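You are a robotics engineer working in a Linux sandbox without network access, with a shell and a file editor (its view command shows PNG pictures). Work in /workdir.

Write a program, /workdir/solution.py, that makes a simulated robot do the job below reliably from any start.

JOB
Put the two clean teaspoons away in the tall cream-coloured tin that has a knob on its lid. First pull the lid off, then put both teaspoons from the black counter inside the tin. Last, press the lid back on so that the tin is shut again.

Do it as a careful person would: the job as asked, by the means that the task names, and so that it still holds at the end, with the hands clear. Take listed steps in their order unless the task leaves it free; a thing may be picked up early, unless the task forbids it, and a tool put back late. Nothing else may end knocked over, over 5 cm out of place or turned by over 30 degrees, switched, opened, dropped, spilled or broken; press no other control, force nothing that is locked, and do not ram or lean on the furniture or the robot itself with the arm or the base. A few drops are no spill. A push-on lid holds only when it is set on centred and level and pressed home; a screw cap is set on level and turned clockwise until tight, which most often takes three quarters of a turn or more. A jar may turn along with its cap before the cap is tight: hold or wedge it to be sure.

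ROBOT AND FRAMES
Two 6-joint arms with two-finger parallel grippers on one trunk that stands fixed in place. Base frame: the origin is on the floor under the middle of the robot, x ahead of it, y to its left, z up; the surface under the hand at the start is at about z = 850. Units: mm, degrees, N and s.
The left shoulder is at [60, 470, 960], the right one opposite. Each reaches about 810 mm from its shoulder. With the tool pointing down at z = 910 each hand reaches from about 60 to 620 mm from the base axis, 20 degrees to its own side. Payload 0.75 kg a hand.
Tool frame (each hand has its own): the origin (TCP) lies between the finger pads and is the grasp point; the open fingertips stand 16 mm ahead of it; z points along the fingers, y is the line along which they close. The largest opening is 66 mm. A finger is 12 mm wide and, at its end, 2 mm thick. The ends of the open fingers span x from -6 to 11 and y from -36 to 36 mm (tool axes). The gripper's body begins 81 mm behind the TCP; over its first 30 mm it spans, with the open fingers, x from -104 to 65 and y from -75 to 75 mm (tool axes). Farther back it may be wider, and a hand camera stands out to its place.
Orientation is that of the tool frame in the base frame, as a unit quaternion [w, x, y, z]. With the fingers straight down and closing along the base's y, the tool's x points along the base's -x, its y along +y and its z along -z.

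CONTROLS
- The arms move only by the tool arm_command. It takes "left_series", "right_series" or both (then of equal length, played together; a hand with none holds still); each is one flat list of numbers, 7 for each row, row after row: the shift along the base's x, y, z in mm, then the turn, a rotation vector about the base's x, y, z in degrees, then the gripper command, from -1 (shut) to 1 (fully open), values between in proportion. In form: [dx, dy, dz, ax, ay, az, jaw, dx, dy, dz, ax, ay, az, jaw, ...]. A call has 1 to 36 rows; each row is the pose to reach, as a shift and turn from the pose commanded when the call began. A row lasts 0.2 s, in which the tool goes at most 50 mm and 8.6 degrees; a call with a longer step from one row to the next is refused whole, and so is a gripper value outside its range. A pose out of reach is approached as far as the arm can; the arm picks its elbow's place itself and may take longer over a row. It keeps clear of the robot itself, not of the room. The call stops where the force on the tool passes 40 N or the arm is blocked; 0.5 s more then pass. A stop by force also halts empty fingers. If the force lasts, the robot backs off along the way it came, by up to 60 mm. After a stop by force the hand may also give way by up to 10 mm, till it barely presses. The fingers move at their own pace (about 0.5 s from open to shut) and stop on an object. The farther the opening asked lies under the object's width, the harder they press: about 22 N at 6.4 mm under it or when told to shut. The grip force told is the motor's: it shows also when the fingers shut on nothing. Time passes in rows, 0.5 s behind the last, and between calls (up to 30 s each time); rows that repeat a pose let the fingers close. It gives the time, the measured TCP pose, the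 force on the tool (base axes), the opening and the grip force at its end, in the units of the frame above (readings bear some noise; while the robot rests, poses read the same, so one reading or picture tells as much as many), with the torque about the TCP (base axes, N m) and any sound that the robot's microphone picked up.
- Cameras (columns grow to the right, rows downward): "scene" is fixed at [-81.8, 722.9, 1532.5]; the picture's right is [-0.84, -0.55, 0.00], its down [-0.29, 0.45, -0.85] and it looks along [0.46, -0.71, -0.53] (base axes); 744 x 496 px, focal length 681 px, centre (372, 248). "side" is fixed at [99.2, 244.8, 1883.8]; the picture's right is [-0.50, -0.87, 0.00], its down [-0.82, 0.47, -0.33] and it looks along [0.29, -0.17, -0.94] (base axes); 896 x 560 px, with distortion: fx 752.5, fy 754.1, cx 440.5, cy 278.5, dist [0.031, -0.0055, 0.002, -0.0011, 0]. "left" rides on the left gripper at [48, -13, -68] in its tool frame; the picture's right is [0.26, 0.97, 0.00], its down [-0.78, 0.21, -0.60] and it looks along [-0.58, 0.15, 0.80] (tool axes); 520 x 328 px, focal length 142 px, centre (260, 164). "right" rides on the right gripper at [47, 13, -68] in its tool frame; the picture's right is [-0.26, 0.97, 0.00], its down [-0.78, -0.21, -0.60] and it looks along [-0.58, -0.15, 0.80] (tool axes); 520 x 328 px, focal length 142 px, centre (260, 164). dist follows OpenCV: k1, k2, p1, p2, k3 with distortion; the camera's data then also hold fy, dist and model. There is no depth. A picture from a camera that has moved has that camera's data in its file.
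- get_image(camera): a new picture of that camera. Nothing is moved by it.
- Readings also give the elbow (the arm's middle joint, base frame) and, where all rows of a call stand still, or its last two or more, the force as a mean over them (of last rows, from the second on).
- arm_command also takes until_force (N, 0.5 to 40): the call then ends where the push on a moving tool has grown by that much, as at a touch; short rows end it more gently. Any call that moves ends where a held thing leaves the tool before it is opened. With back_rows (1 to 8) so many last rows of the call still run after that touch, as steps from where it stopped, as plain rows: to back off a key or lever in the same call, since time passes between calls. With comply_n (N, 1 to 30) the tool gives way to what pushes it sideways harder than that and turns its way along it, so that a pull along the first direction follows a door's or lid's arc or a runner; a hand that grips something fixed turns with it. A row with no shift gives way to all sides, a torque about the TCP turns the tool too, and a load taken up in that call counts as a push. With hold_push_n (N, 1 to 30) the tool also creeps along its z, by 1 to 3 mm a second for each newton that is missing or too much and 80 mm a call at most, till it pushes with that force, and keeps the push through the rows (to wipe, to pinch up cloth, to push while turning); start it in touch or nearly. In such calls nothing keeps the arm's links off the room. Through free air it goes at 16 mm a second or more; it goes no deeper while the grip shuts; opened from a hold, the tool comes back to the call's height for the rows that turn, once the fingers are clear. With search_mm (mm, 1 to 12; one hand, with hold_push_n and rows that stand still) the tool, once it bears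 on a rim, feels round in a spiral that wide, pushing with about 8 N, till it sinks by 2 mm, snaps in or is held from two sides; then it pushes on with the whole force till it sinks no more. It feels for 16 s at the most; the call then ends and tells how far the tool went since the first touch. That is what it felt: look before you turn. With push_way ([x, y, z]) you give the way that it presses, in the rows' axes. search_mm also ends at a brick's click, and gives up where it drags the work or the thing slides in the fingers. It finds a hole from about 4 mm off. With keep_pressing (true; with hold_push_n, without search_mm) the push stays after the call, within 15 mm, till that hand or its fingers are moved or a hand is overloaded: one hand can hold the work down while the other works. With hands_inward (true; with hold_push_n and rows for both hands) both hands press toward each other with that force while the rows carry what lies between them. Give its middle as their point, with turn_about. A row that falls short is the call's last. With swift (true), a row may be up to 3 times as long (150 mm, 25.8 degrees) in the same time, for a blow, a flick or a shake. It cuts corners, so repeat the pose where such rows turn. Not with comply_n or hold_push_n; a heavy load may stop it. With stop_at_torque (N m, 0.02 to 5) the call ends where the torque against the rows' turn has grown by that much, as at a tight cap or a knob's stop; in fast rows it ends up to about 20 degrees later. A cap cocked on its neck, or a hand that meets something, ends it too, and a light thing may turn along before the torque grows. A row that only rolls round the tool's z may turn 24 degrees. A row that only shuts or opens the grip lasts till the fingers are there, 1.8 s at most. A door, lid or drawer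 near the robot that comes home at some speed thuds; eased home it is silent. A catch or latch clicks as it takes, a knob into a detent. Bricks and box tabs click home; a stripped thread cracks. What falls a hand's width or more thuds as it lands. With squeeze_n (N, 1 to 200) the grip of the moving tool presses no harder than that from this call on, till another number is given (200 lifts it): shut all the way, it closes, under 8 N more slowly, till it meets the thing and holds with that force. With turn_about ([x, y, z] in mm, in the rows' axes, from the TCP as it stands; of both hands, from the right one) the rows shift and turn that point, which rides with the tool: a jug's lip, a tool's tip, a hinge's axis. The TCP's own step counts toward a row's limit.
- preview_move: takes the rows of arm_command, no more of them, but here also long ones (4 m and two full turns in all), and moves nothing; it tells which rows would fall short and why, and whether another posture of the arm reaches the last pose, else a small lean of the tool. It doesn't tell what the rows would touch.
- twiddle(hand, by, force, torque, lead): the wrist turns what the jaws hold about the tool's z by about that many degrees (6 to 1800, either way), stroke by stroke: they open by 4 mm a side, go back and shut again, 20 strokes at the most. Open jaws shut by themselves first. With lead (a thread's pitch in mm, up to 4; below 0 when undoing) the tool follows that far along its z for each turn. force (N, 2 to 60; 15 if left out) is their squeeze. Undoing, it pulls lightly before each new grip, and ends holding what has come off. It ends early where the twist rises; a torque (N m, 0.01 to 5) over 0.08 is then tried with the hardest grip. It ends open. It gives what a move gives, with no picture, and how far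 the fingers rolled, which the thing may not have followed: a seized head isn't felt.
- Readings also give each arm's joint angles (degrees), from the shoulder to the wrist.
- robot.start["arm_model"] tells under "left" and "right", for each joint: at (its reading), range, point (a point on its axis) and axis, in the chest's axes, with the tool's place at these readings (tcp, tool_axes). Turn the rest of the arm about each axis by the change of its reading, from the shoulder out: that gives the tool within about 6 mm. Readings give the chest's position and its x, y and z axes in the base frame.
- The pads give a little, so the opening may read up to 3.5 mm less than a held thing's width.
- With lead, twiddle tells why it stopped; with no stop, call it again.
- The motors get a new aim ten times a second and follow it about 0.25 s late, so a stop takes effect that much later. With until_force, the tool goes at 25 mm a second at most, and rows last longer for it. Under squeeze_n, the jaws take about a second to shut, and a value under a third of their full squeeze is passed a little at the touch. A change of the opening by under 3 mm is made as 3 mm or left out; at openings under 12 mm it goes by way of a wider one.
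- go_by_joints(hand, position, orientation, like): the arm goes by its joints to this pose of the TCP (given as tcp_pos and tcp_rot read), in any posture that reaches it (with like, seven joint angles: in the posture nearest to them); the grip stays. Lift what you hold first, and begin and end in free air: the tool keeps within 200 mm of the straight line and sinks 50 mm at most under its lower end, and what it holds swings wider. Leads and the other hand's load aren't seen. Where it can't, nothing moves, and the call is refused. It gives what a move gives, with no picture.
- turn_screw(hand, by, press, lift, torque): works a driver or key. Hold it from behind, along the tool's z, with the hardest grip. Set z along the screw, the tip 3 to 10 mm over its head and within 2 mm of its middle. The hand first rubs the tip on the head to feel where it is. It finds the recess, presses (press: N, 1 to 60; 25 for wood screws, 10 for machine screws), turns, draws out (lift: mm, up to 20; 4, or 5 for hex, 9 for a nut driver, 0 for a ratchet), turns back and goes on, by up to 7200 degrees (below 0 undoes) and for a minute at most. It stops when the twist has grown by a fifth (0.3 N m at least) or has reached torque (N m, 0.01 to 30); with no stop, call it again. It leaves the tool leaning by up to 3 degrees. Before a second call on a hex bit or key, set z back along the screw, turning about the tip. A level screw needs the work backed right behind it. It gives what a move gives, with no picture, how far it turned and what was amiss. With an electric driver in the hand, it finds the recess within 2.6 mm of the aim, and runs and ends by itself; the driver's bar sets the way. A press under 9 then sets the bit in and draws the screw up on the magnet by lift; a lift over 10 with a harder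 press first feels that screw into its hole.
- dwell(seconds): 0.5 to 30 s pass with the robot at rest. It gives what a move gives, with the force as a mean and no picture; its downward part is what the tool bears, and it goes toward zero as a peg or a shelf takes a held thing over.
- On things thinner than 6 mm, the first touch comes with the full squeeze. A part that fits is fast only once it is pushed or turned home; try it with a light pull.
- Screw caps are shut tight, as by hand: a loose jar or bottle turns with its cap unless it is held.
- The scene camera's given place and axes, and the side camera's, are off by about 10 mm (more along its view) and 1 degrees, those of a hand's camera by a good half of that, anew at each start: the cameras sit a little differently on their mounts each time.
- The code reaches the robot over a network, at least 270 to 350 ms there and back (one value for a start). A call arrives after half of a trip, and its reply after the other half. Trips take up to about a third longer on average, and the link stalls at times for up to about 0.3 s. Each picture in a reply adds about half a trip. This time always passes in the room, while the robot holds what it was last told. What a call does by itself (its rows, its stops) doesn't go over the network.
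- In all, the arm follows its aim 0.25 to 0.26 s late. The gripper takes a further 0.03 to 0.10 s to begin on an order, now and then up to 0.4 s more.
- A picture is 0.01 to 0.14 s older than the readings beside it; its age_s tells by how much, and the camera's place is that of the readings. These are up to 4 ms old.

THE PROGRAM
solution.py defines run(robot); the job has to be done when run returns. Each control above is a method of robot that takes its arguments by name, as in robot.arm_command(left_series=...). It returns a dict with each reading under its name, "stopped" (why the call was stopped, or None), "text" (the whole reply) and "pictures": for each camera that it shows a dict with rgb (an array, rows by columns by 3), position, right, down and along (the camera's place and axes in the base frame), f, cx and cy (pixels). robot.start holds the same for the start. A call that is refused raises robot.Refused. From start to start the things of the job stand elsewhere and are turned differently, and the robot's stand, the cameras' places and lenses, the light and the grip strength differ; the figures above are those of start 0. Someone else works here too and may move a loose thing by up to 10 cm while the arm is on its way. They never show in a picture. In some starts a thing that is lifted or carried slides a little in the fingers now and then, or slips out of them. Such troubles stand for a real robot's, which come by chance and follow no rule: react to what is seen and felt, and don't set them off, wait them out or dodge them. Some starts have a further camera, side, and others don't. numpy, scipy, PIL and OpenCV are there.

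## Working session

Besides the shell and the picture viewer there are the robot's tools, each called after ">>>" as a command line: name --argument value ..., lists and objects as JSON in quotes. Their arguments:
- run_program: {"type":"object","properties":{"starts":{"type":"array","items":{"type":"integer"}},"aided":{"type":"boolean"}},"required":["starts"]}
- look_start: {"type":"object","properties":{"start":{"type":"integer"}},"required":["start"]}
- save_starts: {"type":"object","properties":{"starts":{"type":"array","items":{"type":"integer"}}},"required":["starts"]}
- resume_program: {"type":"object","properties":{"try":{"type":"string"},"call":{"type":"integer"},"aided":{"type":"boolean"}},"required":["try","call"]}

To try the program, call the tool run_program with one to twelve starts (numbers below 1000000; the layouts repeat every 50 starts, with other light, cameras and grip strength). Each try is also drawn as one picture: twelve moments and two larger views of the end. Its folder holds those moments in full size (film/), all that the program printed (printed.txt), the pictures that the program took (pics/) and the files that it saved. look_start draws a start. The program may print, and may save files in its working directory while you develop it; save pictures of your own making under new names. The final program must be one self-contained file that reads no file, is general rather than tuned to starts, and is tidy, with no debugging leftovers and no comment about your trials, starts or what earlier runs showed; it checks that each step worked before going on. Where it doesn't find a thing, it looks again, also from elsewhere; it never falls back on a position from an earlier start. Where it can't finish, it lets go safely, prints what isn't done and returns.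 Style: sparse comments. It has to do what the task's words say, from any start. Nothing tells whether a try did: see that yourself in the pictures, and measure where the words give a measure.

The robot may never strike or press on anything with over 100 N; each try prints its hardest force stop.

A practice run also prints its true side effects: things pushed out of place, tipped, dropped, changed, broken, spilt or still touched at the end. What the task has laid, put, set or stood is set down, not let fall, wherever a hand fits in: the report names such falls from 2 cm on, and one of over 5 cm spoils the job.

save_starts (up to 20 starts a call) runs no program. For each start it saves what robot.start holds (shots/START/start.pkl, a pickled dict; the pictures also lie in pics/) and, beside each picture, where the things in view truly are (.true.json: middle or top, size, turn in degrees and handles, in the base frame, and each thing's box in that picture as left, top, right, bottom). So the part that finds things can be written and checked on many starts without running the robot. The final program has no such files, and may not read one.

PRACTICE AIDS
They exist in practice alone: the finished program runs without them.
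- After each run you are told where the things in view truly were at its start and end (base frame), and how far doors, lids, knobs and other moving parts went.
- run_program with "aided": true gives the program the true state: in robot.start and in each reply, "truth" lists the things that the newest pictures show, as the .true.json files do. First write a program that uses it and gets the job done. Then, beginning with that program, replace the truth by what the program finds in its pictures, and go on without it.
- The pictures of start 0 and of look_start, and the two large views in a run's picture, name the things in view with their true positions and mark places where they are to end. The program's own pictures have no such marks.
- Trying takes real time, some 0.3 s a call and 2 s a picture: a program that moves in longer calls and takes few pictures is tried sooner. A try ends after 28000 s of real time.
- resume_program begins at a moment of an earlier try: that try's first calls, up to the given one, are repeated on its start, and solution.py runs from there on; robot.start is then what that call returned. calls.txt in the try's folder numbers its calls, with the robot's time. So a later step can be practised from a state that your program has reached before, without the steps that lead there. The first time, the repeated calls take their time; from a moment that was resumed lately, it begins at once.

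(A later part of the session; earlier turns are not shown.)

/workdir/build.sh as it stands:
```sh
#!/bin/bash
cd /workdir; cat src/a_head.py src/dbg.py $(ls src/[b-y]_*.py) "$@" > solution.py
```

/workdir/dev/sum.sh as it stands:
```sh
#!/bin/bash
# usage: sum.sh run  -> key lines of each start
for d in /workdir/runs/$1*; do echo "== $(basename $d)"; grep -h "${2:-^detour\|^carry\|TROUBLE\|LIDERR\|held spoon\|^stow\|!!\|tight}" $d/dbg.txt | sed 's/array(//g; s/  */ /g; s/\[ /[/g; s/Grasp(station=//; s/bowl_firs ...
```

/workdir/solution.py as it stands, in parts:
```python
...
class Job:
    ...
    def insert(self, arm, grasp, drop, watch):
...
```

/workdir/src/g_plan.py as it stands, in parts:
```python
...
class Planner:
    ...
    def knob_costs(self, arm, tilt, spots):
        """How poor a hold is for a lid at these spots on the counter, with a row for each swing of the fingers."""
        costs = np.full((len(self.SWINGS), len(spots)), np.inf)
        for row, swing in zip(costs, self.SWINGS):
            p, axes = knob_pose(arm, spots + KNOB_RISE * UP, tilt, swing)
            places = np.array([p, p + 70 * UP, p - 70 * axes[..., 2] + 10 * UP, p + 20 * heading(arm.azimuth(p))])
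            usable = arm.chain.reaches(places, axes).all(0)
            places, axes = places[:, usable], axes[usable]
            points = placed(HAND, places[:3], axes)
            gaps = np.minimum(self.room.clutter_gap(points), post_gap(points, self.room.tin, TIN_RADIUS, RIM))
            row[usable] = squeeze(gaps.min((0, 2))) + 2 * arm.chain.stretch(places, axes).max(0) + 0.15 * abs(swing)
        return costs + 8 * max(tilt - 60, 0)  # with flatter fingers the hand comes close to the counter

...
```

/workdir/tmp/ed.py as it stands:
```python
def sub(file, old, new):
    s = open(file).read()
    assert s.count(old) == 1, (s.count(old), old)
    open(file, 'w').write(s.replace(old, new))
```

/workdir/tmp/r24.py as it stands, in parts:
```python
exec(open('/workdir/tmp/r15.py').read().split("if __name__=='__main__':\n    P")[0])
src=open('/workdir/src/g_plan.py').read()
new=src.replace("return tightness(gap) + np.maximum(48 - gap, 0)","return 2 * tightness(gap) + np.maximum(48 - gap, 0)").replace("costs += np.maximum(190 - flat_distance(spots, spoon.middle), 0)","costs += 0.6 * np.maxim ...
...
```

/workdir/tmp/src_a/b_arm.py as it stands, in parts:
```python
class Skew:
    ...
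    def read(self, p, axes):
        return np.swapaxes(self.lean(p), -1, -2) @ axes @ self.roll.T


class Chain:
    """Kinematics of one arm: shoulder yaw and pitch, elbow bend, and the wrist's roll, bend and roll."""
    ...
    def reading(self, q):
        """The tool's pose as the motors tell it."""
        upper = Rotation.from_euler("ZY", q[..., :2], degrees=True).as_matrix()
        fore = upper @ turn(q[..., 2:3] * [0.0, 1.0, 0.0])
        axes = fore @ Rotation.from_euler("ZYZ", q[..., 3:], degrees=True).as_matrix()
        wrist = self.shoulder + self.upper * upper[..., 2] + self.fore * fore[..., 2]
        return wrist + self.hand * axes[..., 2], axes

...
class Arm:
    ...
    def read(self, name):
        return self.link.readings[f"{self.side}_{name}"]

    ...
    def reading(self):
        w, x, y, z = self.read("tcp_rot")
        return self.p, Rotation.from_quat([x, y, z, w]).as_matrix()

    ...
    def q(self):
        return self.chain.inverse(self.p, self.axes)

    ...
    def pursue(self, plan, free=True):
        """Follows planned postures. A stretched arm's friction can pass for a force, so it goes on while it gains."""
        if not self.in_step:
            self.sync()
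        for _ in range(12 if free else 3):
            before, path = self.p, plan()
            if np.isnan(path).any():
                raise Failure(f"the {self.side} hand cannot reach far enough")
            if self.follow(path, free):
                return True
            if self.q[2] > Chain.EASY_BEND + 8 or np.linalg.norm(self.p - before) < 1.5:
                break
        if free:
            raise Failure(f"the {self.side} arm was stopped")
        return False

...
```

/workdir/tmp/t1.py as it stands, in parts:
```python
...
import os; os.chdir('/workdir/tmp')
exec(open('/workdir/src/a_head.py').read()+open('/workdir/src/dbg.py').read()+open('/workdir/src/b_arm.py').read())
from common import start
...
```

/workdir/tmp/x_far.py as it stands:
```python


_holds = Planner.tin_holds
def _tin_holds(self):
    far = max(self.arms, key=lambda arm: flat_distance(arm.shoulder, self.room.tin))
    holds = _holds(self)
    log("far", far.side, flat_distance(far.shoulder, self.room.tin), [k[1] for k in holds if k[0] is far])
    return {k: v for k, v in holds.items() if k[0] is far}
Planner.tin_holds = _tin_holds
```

```bash
cd /workdir; dev/sum.sh 047 '^far\|^carry\|TROUBLE\|LIDERR\|hook\|!!\|tight' | cut -c1-100 | uniq -c | cut -c6-; grep -n -A26 'hook' runs/047_start381/dbg.txt | head -64 | sed 's/  */ /g' | cut -c1-165
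```

```text
 1 == 047_start361
 1 far left 741.9 [63, 66]
 1 carry left [656. 112. 850.] 63 -15 119.5
 1  !! pop 
 1 far left 737.9 [60, 63, 66]
 2 far left 741.1 [63, 66]
 1 carry left [662.9 84.8 850. ] 63 -15 100.7
 1  hook 90
 1  !!  stopped in row 3 (left hand): the force on the tool passed its limit at 40 N 
 1  = LIDERR  2.2 4.3 1.9 tilt 13
 1  !! snap 
 1 == 047_start381
 1 far right 746.8 [63, 66]
 1 carry right [656. -104. 850.] 63 -15 125.0
 1  !! pop 
 1 far right 742.9 [60, 63, 66]
 2 far right 747.0 [63, 66]
 1 carry right [658.6 -120. 850. ] 63 -15 108.0
 1  hook 90
 2  !!  stopped in row 2 (right hand): the force on the tool passed its limit at 40 N 
 1  = LIDERR  -0.2 6.8 1.7 tilt 14
 1  !!  stopped in row 3 (right hand): the force on the tool passed its limit at 40 N 
 2  !!  stopped in row 2 (right hand): the force on the tool passed its limit at 40 N 
 1  hook -90
 2  !!  stopped in row 2 (right hand): the force on the tool passed its limit at 40 N 
 1 far right 743.1 [60, 63, 66]
 1 TROUBLE close_tin the right arm was stopped
 2 far right 746.9 [63, 66]
 1 carry right [638.4 -102. 850. ] 63 -15 107.9
 1  hook 90
 1  !!  stopped in row 2 (right hand): the force on the tool passed its limit at 40 N 
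 1  = LIDERR  0.8 7.3 0.7 tilt 13
 1  !!  stopped in row 3 (right hand): the force on the tool passed its limit at 40 N 
 1  !!  stopped in row 2 (right hand): the force on the tool passed its limit at 40 N 
 1  !!  stopped in row 3 (right hand): the force on the tool passed its limit at 40 N 
 1  hook -90
 1  !!  stopped in row 2 (right hand): the force on the tool passed its limit at 40 N 
 1  = LIDERR  -0.3 4.8 -1.5 tilt 12
 1  !! snap 
 1 == 047_start388
 1 far right 755.7 []
 1 TROUBLE open_tin there is no way to carry the lid
 1 far right 755.1 []
 1 TROUBLE open_tin there is no way to carry the lid
 1 far right 755.3 []
 1 TROUBLE open_tin there is no way to carry the lid
 1 far right 755.8 []
 1 TROUBLE open_tin there is no way to carry the lid
 1 == 047_start431
 1 far right 745.7 [63, 66]
 1 carry right [656. -104. 850.] 63 -15 123.2
 1  !! pop 
 1 far right 742.5 [60, 63, 66]
 2 far right 745.6 [63, 66]
 1 carry right [657.5 -125.8 850. ] 63 -15 105.4
 1  hook 90
 1  !!  stopped in row 2 (right hand): the force on the tool passed its limit at 40 N 
 1  = LIDERR  1.7 5.7 0.5 tilt 13
 1  !! snap 
224: hook 90
225-[178] r move t=332.0 p=[ 578. 62.7 1056.6] err=[ 0.1 -1.4 -2.7] tilt=61.0 F=[-22.3, -27.4, -8.3] w=18.5 e=[-0.16, 0.43, 1.26, -0.01, -0.02, 0.22]
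226- !! None stopped in row 2 (right hand): the force on the tool passed its limit at 40 N (the readings are from after the stop); the commanded pose is now the meas
227-[180] r sync t=334.5 p=[ 577.5 65.1 1043.1] err=[ 1.4 2.2 -26.9] tilt=60.7 F=[14.8, 18.1, 5.4] w=18.5 e=[0.05, 1.89, 0.18, -0.03, 0.28, 0.12]
228-[181] r move t=335.7 p=[ 580. 63.1 1044.4] err=[ 2.1 -1. -4.9] tilt=61.0 F=[-1.7, -0.6, -6.9] w=18.5 e=[-0.02, 3.35, -0.11, 0.82, 0.48, -0.65]
229- !! None stopped in row 2 (right hand): the force on the tool passed its limit at 40 N (the readings are from after the stop); the commanded pose is now the meas
230-[183] r sync t=338.3 p=[ 578.6 63.2 1046.9] err=[ 1.8 1.7 -28.3] tilt=61.4 F=[-6.5, -8.2, -5.6] w=18.5 e=[-0.02, 1.8, 0.53, 0.05, 0.14, 0.04]
231-[184] r move t=339.6 p=[ 578.2 63.3 1048.4] err=[ 0.3 -0.8 -0.9] tilt=61.4 F=[-19.8, -25.2, -6.8] w=18.5 e=[-0.1, 0.47, 1.07, -0.34, 0.08, 0.4]
232-[185] r move t=340.8 p=[ 577.9 64.6 1048.6] err=[-0. 0.5 -0.7] tilt=61.5 F=[-22.2, -25.6, -6.8] w=18.5 e=[0.11, 0.57, 0.97, -0.06, 0.36, -0.09]
233- view 57 left [186]
234- = LIDERR near,side,up -0.2 6.8 1.7 tilt 14
235- !! None stopped in row 3 (right hand): the force on the tool passed its limit at 40 N (the readings are from after the stop); the commanded pose is now the meas
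236-[188] r sync t=343.8 p=[ 577.8 64.7 1041. ] err=[ 1.8 1.4 -27.2] tilt=61.5 F=[15.8, 17.5, 5.2] w=18.5 e=[0.01, 1.7, 0.67, -0.31, -0.1, 0.22]
237- !! None stopped in row 2 (right hand): the force on the tool passed its limit at 40 N (the readings are from after the stop); the commanded pose is now the meas
238-[190] r sync t=346.2 p=[ 577.3 64.5 1035.9] err=[ 1.5 1. -27.2] tilt=61.1 F=[-0.6, -1.3, -1.2] w=18.5 e=[-0.02, 1.77, 0.38, 0.07, 0.36, -0.15]
239- !! None stopped in row 2 (right hand): the force on the tool passed its limit at 40 N (the readings are from after the stop); the commanded pose is now the meas
240-[192] r sync t=349.0 p=[ 577.7 65.1 1034.9] err=[ 1.7 1.4 -28.1] tilt=61.5 F=[15.8, 19.2, 4.7] w=18.5 e=[-0.03, 1.83, 0.5, 0.1, 0.04, -0.13]
241-[192] r move t=349.0 p=[ 577.7 65.1 1034.9] err=[-0.2 1. -2.4] tilt=61.5 F=[15.8, 19.2, 4.7] w=18.5 e=[-0.03, 1.83, 0.5, 0.1, 0.04, -0.13]
242-[193] r move t=351.4 p=[ 593.2 48. 1062.3] err=[-0.5 0.2 -4. ] tilt=60.6 F=[-21.2, -18.1, -7.1] w=18.5 e=[0.09, 0.44, 1.59, 0.24, -0.16, -0.44]
243- view 58 right [194]
244- = lid [ 592.4 46.4 1020.5] [3. 4.2] 0.58 125 ('err', array([ 0.4, -5.6, 8.5]), 4)
245- view 59 left [195]
246- drift [-0.2 0.4 0. ] 1.0 1.0 56
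247: hook -90
248-[196] r move t=353.9 p=[ 609. 33. 1052.4] err=[-0.2 1.1 -7.1] tilt=60.8 F=[-6.7, -3.2, 1.7] w=18.5 e=[0.23, 0.91, 0.16, -0.37, 0.35, -0.02]
249- !! None stopped in row 2 (right hand): the force on the tool passed its limit at 40 N (the readings are from after the stop); the commanded pose is now the meas
250-[198] r sync t=356.3 p=[ 608.9 31.9 1051.3] err=[ 1.3 2. -27.4] tilt=61.0 F=[-18.9, -14.5, -8.0] w=18.5 e=[-0.0, 2.04, -0.28, -0.16, 1.06, 0.23]
251- !! None stopped in row 2 (right hand): the force on the tool passed its limit at 40 N (the readings are from after the stop); the commanded pose is now the meas
252-[200] r sync t=358.9 p=[ 609.2 32.4 1050.3] err=[ 1.8 1.7 -28.2] tilt=61.4 F=[-16.9, -12.7, -7.9] w=18.5 e=[-0.05, 1.96, 0.11, 0.05, 0.65, -0.34]
253-far right 743.1491440667394 [60, 63, 66]
254-[201] r travel t=364.9 p=[ 634.1 -103.5 955.5] err=[ 1. -0.5 3.7] tilt=61.2 F=[2.0, 2.8, 4.6] w=18.5 e=[0.11, 0.49, -0.15, 0.43, 0.51, -0.31]
255- view 60 right [202]
256- = lid [ 633.1 -104.4 913.7] [3.7 2.1] 0.64 123 ('err', array([-2.9, -7.4, 0.7]), 2)
257-[203] r move t=367.6 p=[ 632.7 -103.1 905.4] err=[-0.6 -0.2 -0.3] tilt=60.9 F=[-0.1, 0.3, 2.8] w=18.5 e=[0.14, 0.49, 0.3, -1.35, 0.45, 1.63]
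258-[204] r move t=369.1 p=[ 633.4 -101.6 899.8] err=[0.1 1.3 4.1] tilt=61.0 F=[-7.9, -3.5, 4.7] w=18.5 e=[0.03, 0.21, 1.02, -0.16, -0.23, 0.34]
259-[205] r move t=370.6 p=[ 633.2 -101.7 894.2] err=[-0.1 1.2 1.5] tilt=61.2 F=[-12.6, -9.7, 6.3] w=18.5 e=[0.02, 0.55, 1.0, -1.12, 0.21, 1.35]
260-[206] r move t=371.9 p=[ 632.4 -101.2 891. ] err=[-0.9 1.7 1.3] tilt=60.9 F=[3.0, 4.2, 1.2] w=18.5 e=[0.2, 0.42, 0.14, -1.67, 0.1, 1.79]
261-[207] r move t=373.1 p=[ 634. -101.8 890.4] err=[0.7 1.1 3.7] tilt=60.7 F=[-14.7, -9.7, 7.1] w=18.3 e=[0.09, 0.35, 0.61, 1.77, -0.39, -1.57]
262-[208] r relax t=374.4 p=[ 634.5 -101.2 891.3] err=None tilt=60.8 F=[1.1, 2.7, -1.5] w=18.3 e=[-0.01, 1.77, 0.28, 0.19, 0.1, 0.13]
263-[209] r grip t=376.2 p=[ 634.3 -101.2 890.9] err=None tilt=60.5 F=[-1.5, -0.5, 1.0] w=65.9 e=[-0.05, 1.75, 0.2, 1.61, -0.11, -1.6]
264-[210] r move t=378.0 p=[ 593.3 -115.2 936. ] err=[ 0.4 -0.5 0.4] tilt=60.4 F=[14.5, 8.4, -8.9] w=65.9 e=[-0.2, 2.67, -0.05, -0.07, -0.1, 0.21]
265-TROUBLE close_tin the right arm was stopped
266-[211] l grip t=379.2 p=[ 479.8 166.6 1130.6] err=None tilt=36.3 F=[-0.4, -0.3, -1.0] w=65.9 e=[0.19, 1.2, 0.87, -0.35, -0.53, 0.12]
267-[212] l travel t=382.3 p=[ 392.2 469.2 1147.5] err=[ 2.3 -1. -2.7] tilt=19.7 F=[12.9, -1.2, 8.5] w=65.9 e=[-0.03, 1.93, 0.05, -0.43, -0.46, 0.43]
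268-[213] r grip t=383.5 p=[ 592.6 -115.5 936.6] err=None tilt=60.3 F=[9.7, 6.2, -7.0] w=65.9 e=[-0.19, 2.48, 0.09, 0.43, -0.13, -0.27]
269-[214] r travel t=388.1 p=[ 391. -469. 1152.5] err=[1.1 0.8 2.3] tilt=20.6 F=[12.9, 0.2, 8.1] w=65.9 e=[0.22, 1.57, -0.27, -0.14, -0.29, 0.33]
270-[215] l travel t=391.6 p=[ 530.1 123.4 1065. ] err=[ 0.4 3.1 -5.3] tilt=35.6 F=[-16.5, 13.1, -7.6] w=65.9 e=[0.41, 0.17, 2.17, -0.31, -0.55, 0.15]
271- view 61 left [216]
272- = tea [590.1 56.4 978.5] [ 0.8 -0.5] 0.94 145 ('err', array([ 2.1, -0.6, -6. ]), 0)
273-[217] l travel t=393.8 p=[ 511.2 42. 1032.3] err=[ 0.4 0.3 -6.9] tilt=43.2 F=[4.0, -3.6, 7.1] w=65.9 e=[0.35, 0.8, 0.13, -0.53, -0.06, 0.3]
--
313: hook 90
314-[242] r move t=432.8 p=[ 579.7 63.5 1057.5] err=[ 0.4 -2. -1.9] tilt=61.3 F=[-21.5, -27.1, -7.4] w=17.4 e=[-0.16, 0.61, 0.87, 0.19, 0.2, 0.1]
315- !! None stopped in row 2 (right hand): the force on the tool passed its limit at 40 N (the readings are from after the stop); the commanded pose is now the meas
316-[244] r sync t=435.4 p=[ 579. 64.4 1042.7] err=[ 1.9 1.6 -28.4] tilt=60.7 F=[-4.6, -4.6, -3.7] w=17.4 e=[0.0, 2.02, 0.04, -0.01, 0.59, -0.0]
317-[245] r move t=436.6 p=[ 580.1 64.6 1054.7] err=[ 0.8 -0.9 5.3] tilt=62.3 F=[-5.0, -6.7, -9.4] w=17.4 e=[-0.13, 3.03, 0.26, -0.23, 0.47, 0.23]
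318-[246] r move t=437.8 p=[ 578.3 66.4 1042.9] err=[-1. 0.9 -6.5] tilt=61.3 F=[5.8, 5.7, 4.7] w=17.4 e=[-0.05, 0.8, 0.31, -0.24, 0.14, 0.1]
319-[247] r move t=439.1 p=[ 578.9 64.7 1053.4] err=[-0.4 -0.8 4. ] tilt=61.8 F=[-8.0, -8.5, -9.7] w=17.4 e=[0.18, 2.97, -0.08, -0.17, 0.7, 0.27]
320-[248] r move t=440.3 p=[ 578.9 65.1 1045.6] err=[-0.4 -0.4 -3.8] tilt=61.2 F=[7.7, 10.7, 5.7] w=17.4 e=[0.2, 0.87, 0.07, -0.53, 0.68, 0.48]
321- view 75 left [249]
322- = LIDERR near,side,up 0.8 7.3 0.7 tilt 13
323- !! None stopped in row 3 (right hand): the force on the tool passed its limit at 40 N (the readings are from after the stop); the commanded pose is now the meas
324-[251] r sync t=443.4 p=[ 578.3 64.7 1036.8] err=[ 1.8 1.3 -27.1] tilt=60.7 F=[8.4, 9.6, 2.3] w=17.4 e=[0.02, 2.04, -0.2, -0.17, 0.79, 0.19]
325- !! None stopped in row 2 (right hand): the force on the tool passed its limit at 40 N (the readings are from after the stop); the commanded pose is now the meas
```

```bash
cd /workdir; sed -n '204,223p' runs/047_start381/dbg.txt | sed 's/  */ /g' | cut -c1-165; echo; grep -n -B16 -A14 hook runs/047_start431/dbg.txt | sed 's/  */ /g' | cut -c1-165
```

```text
 = lid [ 652.4 -127.5 845.5] [1.9 1.2] 0.85 132 ('err', array([ -5.6, -11.5, -4.5]), 0)
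[165] r move t=313.3 p=[ 624.1 -132.1 900.5] err=[-3.3 1.6 -1.1] tilt=62.4 F=[-13.6, -6.1, 6.5] w=65.9 e=[0.36, 0.13, 1.07, 0.95, -0.0, -0.53]
 view 51 right [166]
 = lid [ 653.5 -127.1 845.6] [2.4 1.1] 0.71 199 ('err', array([ -4.5, -11.1, -4.4]), 0)
[167] r move t=315.6 p=[ 654.4 -126.6 886.5] err=[-0.3 -0.1 -1.7] tilt=62.5 F=[-16.3, -8.8, 7.1] w=65.9 e=[0.23, 0.35, 0.72, 1.13, 0.01, -1.05]
[168] r move t=316.8 p=[ 653.3 -126.4 886. ] err=[-1.4 0.1 -2.2] tilt=62.8 F=[15.2, 10.3, -10.6] w=65.9 e=[-0.09, 2.65, 0.25, -0.38, -0.07, 0.53]
[169] r move t=318.1 p=[ 653.8 -126.4 888.4] err=[-0.9 0.1 0.2] tilt=62.8 F=[-0.3, -0.3, -3.6] w=65.9 e=[-0.15, 2.44, 1.01, -0.24, -0.37, 0.1]
[170] r grip t=319.7 p=[ 654. -126.4 890.1] err=None tilt=62.8 F=[-3.2, -4.1, 0.0] w=18.5 e=[-0.16, 2.29, 0.94, 0.42, -0.39, -0.34]
 view 52 right [171]
 = lid [ 653.8 -126.8 848.2] [4.3 2.2] 0.69 130 ('err', array([-4.2, -9.8, -2.8]), 0)
[172] r move t=322.5 p=[ 653.4 -125.7 939.7] err=[-0.6 0.7 -5.4] tilt=62.3 F=[-0.5, -1.0, -7.9] w=18.5 e=[-0.05, 3.09, 0.9, -0.1, -0.27, 0.41]
[173] r travel t=328.4 p=[ 593.6 46.7 1063.3] err=[ 0.6 -0. -3.1] tilt=62.4 F=[-26.0, -23.3, -8.7] w=18.5 e=[-0.16, 0.73, 0.54, -0.16, 0.58, 0.25]
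 view 53 right [174]
 = lid [ 593.5 46.3 1021.4] [1.9 2.7] 0.6 126 ('err', array([ 0.5, -6.7, 8.4]), 2)
 view 54 left [175]
 drift [0.2 0.1 0. ] 1.0 1.0 56
 view 55 right [176]
 = lid [ 593.5 46.3 1021.4] [2. 2.7] 0.57 126 ('err', array([ 0.5, -6.7, 7.4]), 2)
 view 56 left [177]
 drift [0.1 0.2 0. ] 1.0 1.0 56

209-[167] r move t=312.3 p=[ 655.1 -133.2 887.7] err=[-0.9 -1.1 0.1] tilt=62.7 F=[-14.9, -8.3, 6.2] w=65.5 e=[0.21, 0.24, 1.02, 0.58, 0.23, -0.56]
210-[168] r move t=313.7 p=[ 655.3 -130.2 887.7] err=[-0.7 1.9 0.1] tilt=63.1 F=[-12.6, -9.3, 6.1] w=65.5 e=[-0.14, 0.37, 0.89, -0.73, -0.24, 0.73]
211-[169] r move t=314.9 p=[ 655.9 -131.6 887.2] err=[-0.1 0.5 -0.4] tilt=62.9 F=[-8.2, -5.0, 4.8] w=65.5 e=[0.24, 0.4, 0.87, -0.06, -0.31, 0.33]
212-[170] r grip t=316.5 p=[ 657.2 -132.9 888.8] err=None tilt=63.1 F=[-10.0, -5.6, 5.2] w=17.8 e=[0.2, 0.37, 0.65, 0.89, 0.02, -0.93]
213- view 52 right [171]
214- = lid [ 656. -133.7 847. ] [2.4 0.9] 0.74 177 ('err', array([-4. , -9.7, -3. ]), 0)
215-[172] r move t=319.3 p=[ 657.8 -133.6 942.4] err=[ 0.6 -0.7 -1.4] tilt=63.1 F=[1.6, 1.5, -7.7] w=17.8 e=[0.14, 3.08, 0.87, -0.65, -0.18, 0.69]
216-[173] r travel t=325.1 p=[ 592.5 47.7 1065.2] err=[-0.6 1.7 -0.6] tilt=63.0 F=[-26.3, -23.3, -8.7] w=17.8 e=[-0.06, 0.77, 0.24, -0.05, 0.64, 0.24]
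217- view 53 right [174]
218- = lid [ 591.9 46.7 1023.9] [0.9 1.2] 0.72 176 ('err', array([ 0.9, -6.3, 7.9]), 2)
219- view 54 left [175]
220- drift [-1.2 1.1 -0. ] 1.0 1.0 58
221- view 55 right [176]
222- = lid [ 591.9 46.7 1023.9] [0.9 1.3] 0.72 176 ('err', array([ 0.9, -6.3, 7.9]), 2)
223- view 56 left [177]
224- drift [-1.3 1.1 -0. ] 1.0 1.0 58
225: hook 90
226-[178] r move t=328.8 p=[ 576.8 62.8 1055.9] err=[ 0.3 -0.7 -2.4] tilt=61.8 F=[-22.2, -26.6, -7.6] w=17.8 e=[-0.13, 1.02, -0.08, 0.06, 0.84, 0.16]
227- !! None stopped in row 2 (right hand): the force on the tool passed its limit at 40 N (the readings are from after the stop); the commanded pose is now the meas
228-[180] r sync t=331.2 p=[ 576.2 63. 1043.3] err=[ 2.3 2.4 -32.3] tilt=61.7 F=[16.5, 18.1, 3.4] w=17.8 e=[0.1, 2.27, 0.31, -0.68, 0.21, 0.62]
229-[181] r move t=332.4 p=[ 575.5 63.9 1047.2] err=[-1. 0.4 -1.1] tilt=62.2 F=[10.1, 13.1, -2.9] w=17.8 e=[0.11, 3.14, 0.42, 0.59, 0.65, -0.54]
230-[182] r move t=333.7 p=[ 575.7 63.5 1047.8] err=[-0.8 -0. -0.5] tilt=62.4 F=[10.2, 13.6, -2.4] w=17.8 e=[0.09, 2.95, 0.74, 0.81, 0.46, -0.83]
231- view 57 left [183]
232- = LIDERR near,side,up 1.7 5.7 0.5 tilt 13
233-[184] r move t=335.9 p=[ 576.7 63. 1036.8] err=[ 0.2 -0.5 0.5] tilt=62.5 F=[22.3, 26.2, 4.2] w=17.8 e=[0.07, 2.89, -0.08, 0.5, 0.63, -0.39]
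234-[185] r move t=338.1 p=[ 586.9 51.5 1034.1] err=[-1.5 0.2 -2.2] tilt=62.8 F=[12.5, 14.8, -1.8] w=17.8 e=[0.35, 2.78, 1.06, 0.08, -0.27, 0.16]
235-[186] r move t=339.9 p=[ 595.3 43.4 1024.7] err=[-1.2 0.4 -1.6] tilt=61.9 F=[-0.6, 1.7, 3.9] w=17.8 e=[0.34, 0.76, 0.39, -0.09, 0.28, -0.11]
236-[187] r move t=341.3 p=[ 593.4 45.8 1026.7] err=[ 1.1 -1.5 1.4] tilt=62.1 F=[-22.5, -22.5, -6.0] w=17.8 e=[-0.29, 0.77, 0.54, 0.18, 0.37, -0.25]
237-[188] r move t=342.8 p=[ 593.6 46.4 1022.2] err=[ 1.3 -0.9 2.9] tilt=62.4 F=[-1.9, -2.1, 3.2] w=17.8 e=[-0.26, 0.81, -0.3, 0.17, 0.5, -0.3]
238- !! snap None
239-[189] r move t=344.2 p=[ 594.5 46.5 1020.9] err=[ 2.2 -0.8 5.6] tilt=62.8 F=[9.7, 6.9, 8.8] w=17.8 e=[-0.21, 0.8, -0.54, -0.56, 0.28, 0.17]
```

```bash
cd /workdir; python3 - <<'E'
import sys; sys.path.insert(0,'tmp')
from ed import sub
sub('src/g_plan.py',"costs + 8 * max(tilt - 60, 0)","costs + 4 * max(tilt - 60, 0)")
sub('src/b_arm.py',"""        for _ in range(12 if free else 3):
            before, path = self.p, plan()
""","""        gains = [np.inf]
        for _ in range(12 if free else 4):
            before, path = self.p, plan()
""")
sub('src/b_arm.py',"""            if self.q[2] > Chain.EASY_BEND + 8 or np.linalg.norm(self.p - before) < 1.5:
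                break
""","""            gains.append(np.linalg.norm(self.p - before))
            if self.q[2] > Chain.EASY_BEND + 8 or max(gains[-2:]) < 1.5:
                break
            if np.linalg.norm(self.p - self.chain.reading(path[-1])[0]) < 2.5:
                return True
""")
E
./build.sh tmp/x_far.py; python3 -c "import ast;ast.parse(open('solution.py').read())"
```

```text
(no output)
```

>>> run_program --starts '[381,411,481,438]' --aided true

```text
start 381: the program ran to its end; ended at 368 s after 198 calls; force stops 0; side effects: none; picture: runs/048_start381/film.png
truly, at the start (base frame, mm): tea canister middle [588.0, 57.0, 917.0], turned 110.0 degrees; teaspoon middle [460.0, 200.0, 857.0], turned -90.0 degrees; teaspoon middle [480.0, -190.0, 857.0], turned -90.0 degrees; can of tomatoes middle [380.0, 0.0, 905.0], turned -90.0 degrees; lid middle [588.0, 57.0, 993.0], turned 110.0 degrees; ramekin middle [400.0, -360.0, 873.0], turned -90.0 degrees
truly, at the end (base frame, mm): tea canister middle [591.0, 47.0, 917.0], turned 106.0 degrees; teaspoon middle [602.0, 46.0, 914.0], turned 134.0 degrees; teaspoon middle [585.0, 53.0, 907.0], turned -138.0 degrees; ramekin middle [400.0, -360.0, 873.0], turned -90.0 degrees; kitchen scale middle [440.0, -580.0, 859.0], turned -90.0 degrees; kitchen scale tare button middle [354.0, -635.0, 869.0], slid to -0.0 (shut 0.0, open 2.0); garlic bulb middle [619.0, 519.0, 877.0], turned -90.0 degrees; garlic skin middle [608.0, 516.0, 866.0], turned -90.0 degrees; mortar middle [648.0, -412.0, 895.0], turned -90.0 degrees; garlic skin middle [613.0, 505.0, 866.0], turned -90.0 degrees; garlic skin middle [629.0, 507.0, 866.0], turned -90.0 degrees; pestle middle [670.0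, -620.0, 869.0], turned -65.0 degrees
truly, parts that move: kitchen scale tare button slides from 0 (shut) to 2 (open) mm: -0 at the start, -0 to -0 on the way, -0 at the end

start 411: the program ran to its end; ended at 383 s after 205 calls; force stops 6, the hardest at 40 N; side effects: none; picture: runs/048_start411/film.png
truly, at the start (base frame, mm): tea canister middle [585.0, -50.0, 917.0], turned -168.0 degrees; teaspoon middle [410.0, 150.0, 857.0], turned -90.0 degrees; teaspoon middle [430.0, -240.0, 857.0], turned -90.0 degrees; can of tomatoes middle [330.0, -50.0, 905.0], turned -90.0 degrees; lid middle [585.0, -50.0, 993.0], turned -168.0 degrees; garlic bulb middle [569.0, 469.0, 877.0], turned -90.0 degrees; garlic skin middle [558.0, 466.0, 866.0], turned -90.0 degrees; garlic skin middle [563.0, 455.0, 866.0], turned -90.0 degrees; garlic skin middle [579.0, 457.0, 866.0], turned -90.0 degrees; ramekin middle [350.0, -410.0, 873.0], turned -90.0 degrees
truly, at the end (base frame, mm): tea canister middle [581.0, -51.0, 917.0], turned -170.0 degrees; teaspoon middle [586.0, -47.0, 905.0], turned -57.0 degrees; teaspoon middle [588.0, -46.0, 914.0], turned -147.0 degrees; ramekin middle [350.0, -410.0, 873.0], turned -90.0 degrees; garlic bulb middle [569.0, 469.0, 877.0], turned -90.0 degrees; kitchen scale middle [390.0, -630.0, 859.0], turned -90.0 degrees; mortar middle [598.0, -462.0, 895.0], turned -90.0 degrees; garlic skin middle [563.0, 455.0, 866.0], turned -90.0 degrees; garlic skin middle [579.0, 457.0, 866.0], turned -90.0 degrees; kitchen scale tare button middle [304.0, -685.0, 869.0], slid to -0.0 (shut 0.0, open 2.0); pestle middle [620.0, -670.0, 869.0], turned -65.0 degrees
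truly, parts that move: kitchen scale tare button slides from 0 (shut) to 2 (open) mm: -0 at the start, -0 to -0 on the way, -0 at the end

start 481: the program ran to its end; ended at 372 s after 201 calls; force stops 1, the hardest at 40 N; side effects: none; picture: runs/048_start481/film.png
truly, at the start (base frame, mm): tea canister middle [588.0, 57.0, 917.0], turned 110.0 degrees; teaspoon middle [460.0, 200.0, 857.0], turned -90.0 degrees; teaspoon middle [480.0, -190.0, 857.0], turned -90.0 degrees; can of tomatoes middle [380.0, 0.0, 905.0], turned -90.0 degrees; lid middle [588.0, 57.0, 993.0], turned 110.0 degrees; ramekin middle [400.0, -360.0, 873.0], turned -90.0 degrees
truly, at the end (base frame, mm): tea canister middle [588.0, 49.0, 917.0], turned 103.0 degrees; teaspoon middle [592.0, 51.0, 907.0], turned 122.0 degrees; teaspoon middle [583.0, 54.0, 906.0], turned -138.0 degrees; ramekin middle [400.0, -360.0, 873.0], turned -90.0 degrees; kitchen scale middle [440.0, -580.0, 859.0], turned -90.0 degrees; kitchen scale tare button middle [354.0, -635.0, 869.0], slid to -0.0 (shut 0.0, open 2.0); garlic bulb middle [619.0, 519.0, 877.0], turned -90.0 degrees; garlic skin middle [608.0, 517.0, 866.0], turned -90.0 degrees; garlic skin middle [613.0, 506.0, 866.0], turned -90.0 degrees; mortar middle [648.0, -412.0, 895.0], turned -90.0 degrees; garlic skin middle [628.0, 507.0, 866.0], turned -90.0 degrees; pestle middle [670.0, -620.0, 869.0], turned -65.0 degrees
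truly, parts that move: kitchen scale tare button slides from 0 (shut) to 2 (open) mm: -0 at the start, -0 to -0 on the way, -0 at the end

start 438: the program ran to its end; ended at 136 s after 64 calls; force stops 0; side effects: none; picture: runs/048_start438/film.png
truly, at the start (base frame, mm): tea canister middle [603.0, 49.0, 917.0], turned -150.0 degrees; teaspoon middle [410.0, 250.0, 857.0], turned -90.0 degrees; teaspoon middle [430.0, -140.0, 857.0], turned -90.0 degrees; can of tomatoes middle [330.0, 50.0, 905.0], turned -90.0 degrees; kitchen scale tare button middle [304.0, -585.0, 869.0], slid to -0.0 (shut 0.0, open 2.0); kitchen scale middle [390.0, -530.0, 859.0], turned -90.0 degrees; ramekin middle [350.0, -310.0, 873.0], turned -90.0 degrees; lid middle [603.0, 49.0, 993.0], turned -150.0 degrees; mortar middle [598.0, -362.0, 895.0], turned -90.0 degrees; pestle middle [620.0, -570.0, 869.0], turned -65.0 degrees
truly, at the end (base frame, mm): tea canister middle [603.0, 49.0, 917.0], turned -150.0 degrees; teaspoon middle [410.0, 250.0, 857.0], turned -90.0 degrees; teaspoon middle [430.0, -140.0, 857.0], turned -90.0 degrees; kitchen scale middle [390.0, -530.0, 859.0], turned -90.0 degrees; kitchen scale tare button middle [304.0, -585.0, 869.0], slid to -0.0 (shut 0.0, open 2.0); ramekin middle [350.0, -310.0, 873.0], turned -90.0 degrees; garlic bulb middle [569.0, 569.0, 877.0], turned -90.0 degrees; garlic skin middle [558.0, 567.0, 866.0], turned -90.0 degrees; garlic skin middle [563.0, 556.0, 866.0], turned -90.0 degrees; garlic skin middle [578.0, 557.0, 866.0], turned -90.0 degrees; mortar middle [598.0, -362.0, 895.0], turned -90.0 degrees; garlic skin middle [579.0, 574.0, 866.0], turned -90.0 degrees; pestle middle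 [620.0, -570.0, 869.0], turned -65.0 degrees
truly, parts that move: kitchen scale tare button slides from 0 (shut) to 2 (open) mm: -0 at the start, -0 to -0 on the way, -0 at the end
  trouble: open_tin 46 there is no way to carry the lid
  trouble: open_tin 51 there is no way to carry the lid
  trouble: open_tin 56 there is no way to carry the lid
  trouble: open_tin 61 there is no way to carry the lid
Stopped: there is no way to carry the lid.
Not done: the teaspoons are not both in the tin.
```

```bash
cd /workdir; ./build.sh; rm -rf runs/047_*
```

```text
(no output)
```

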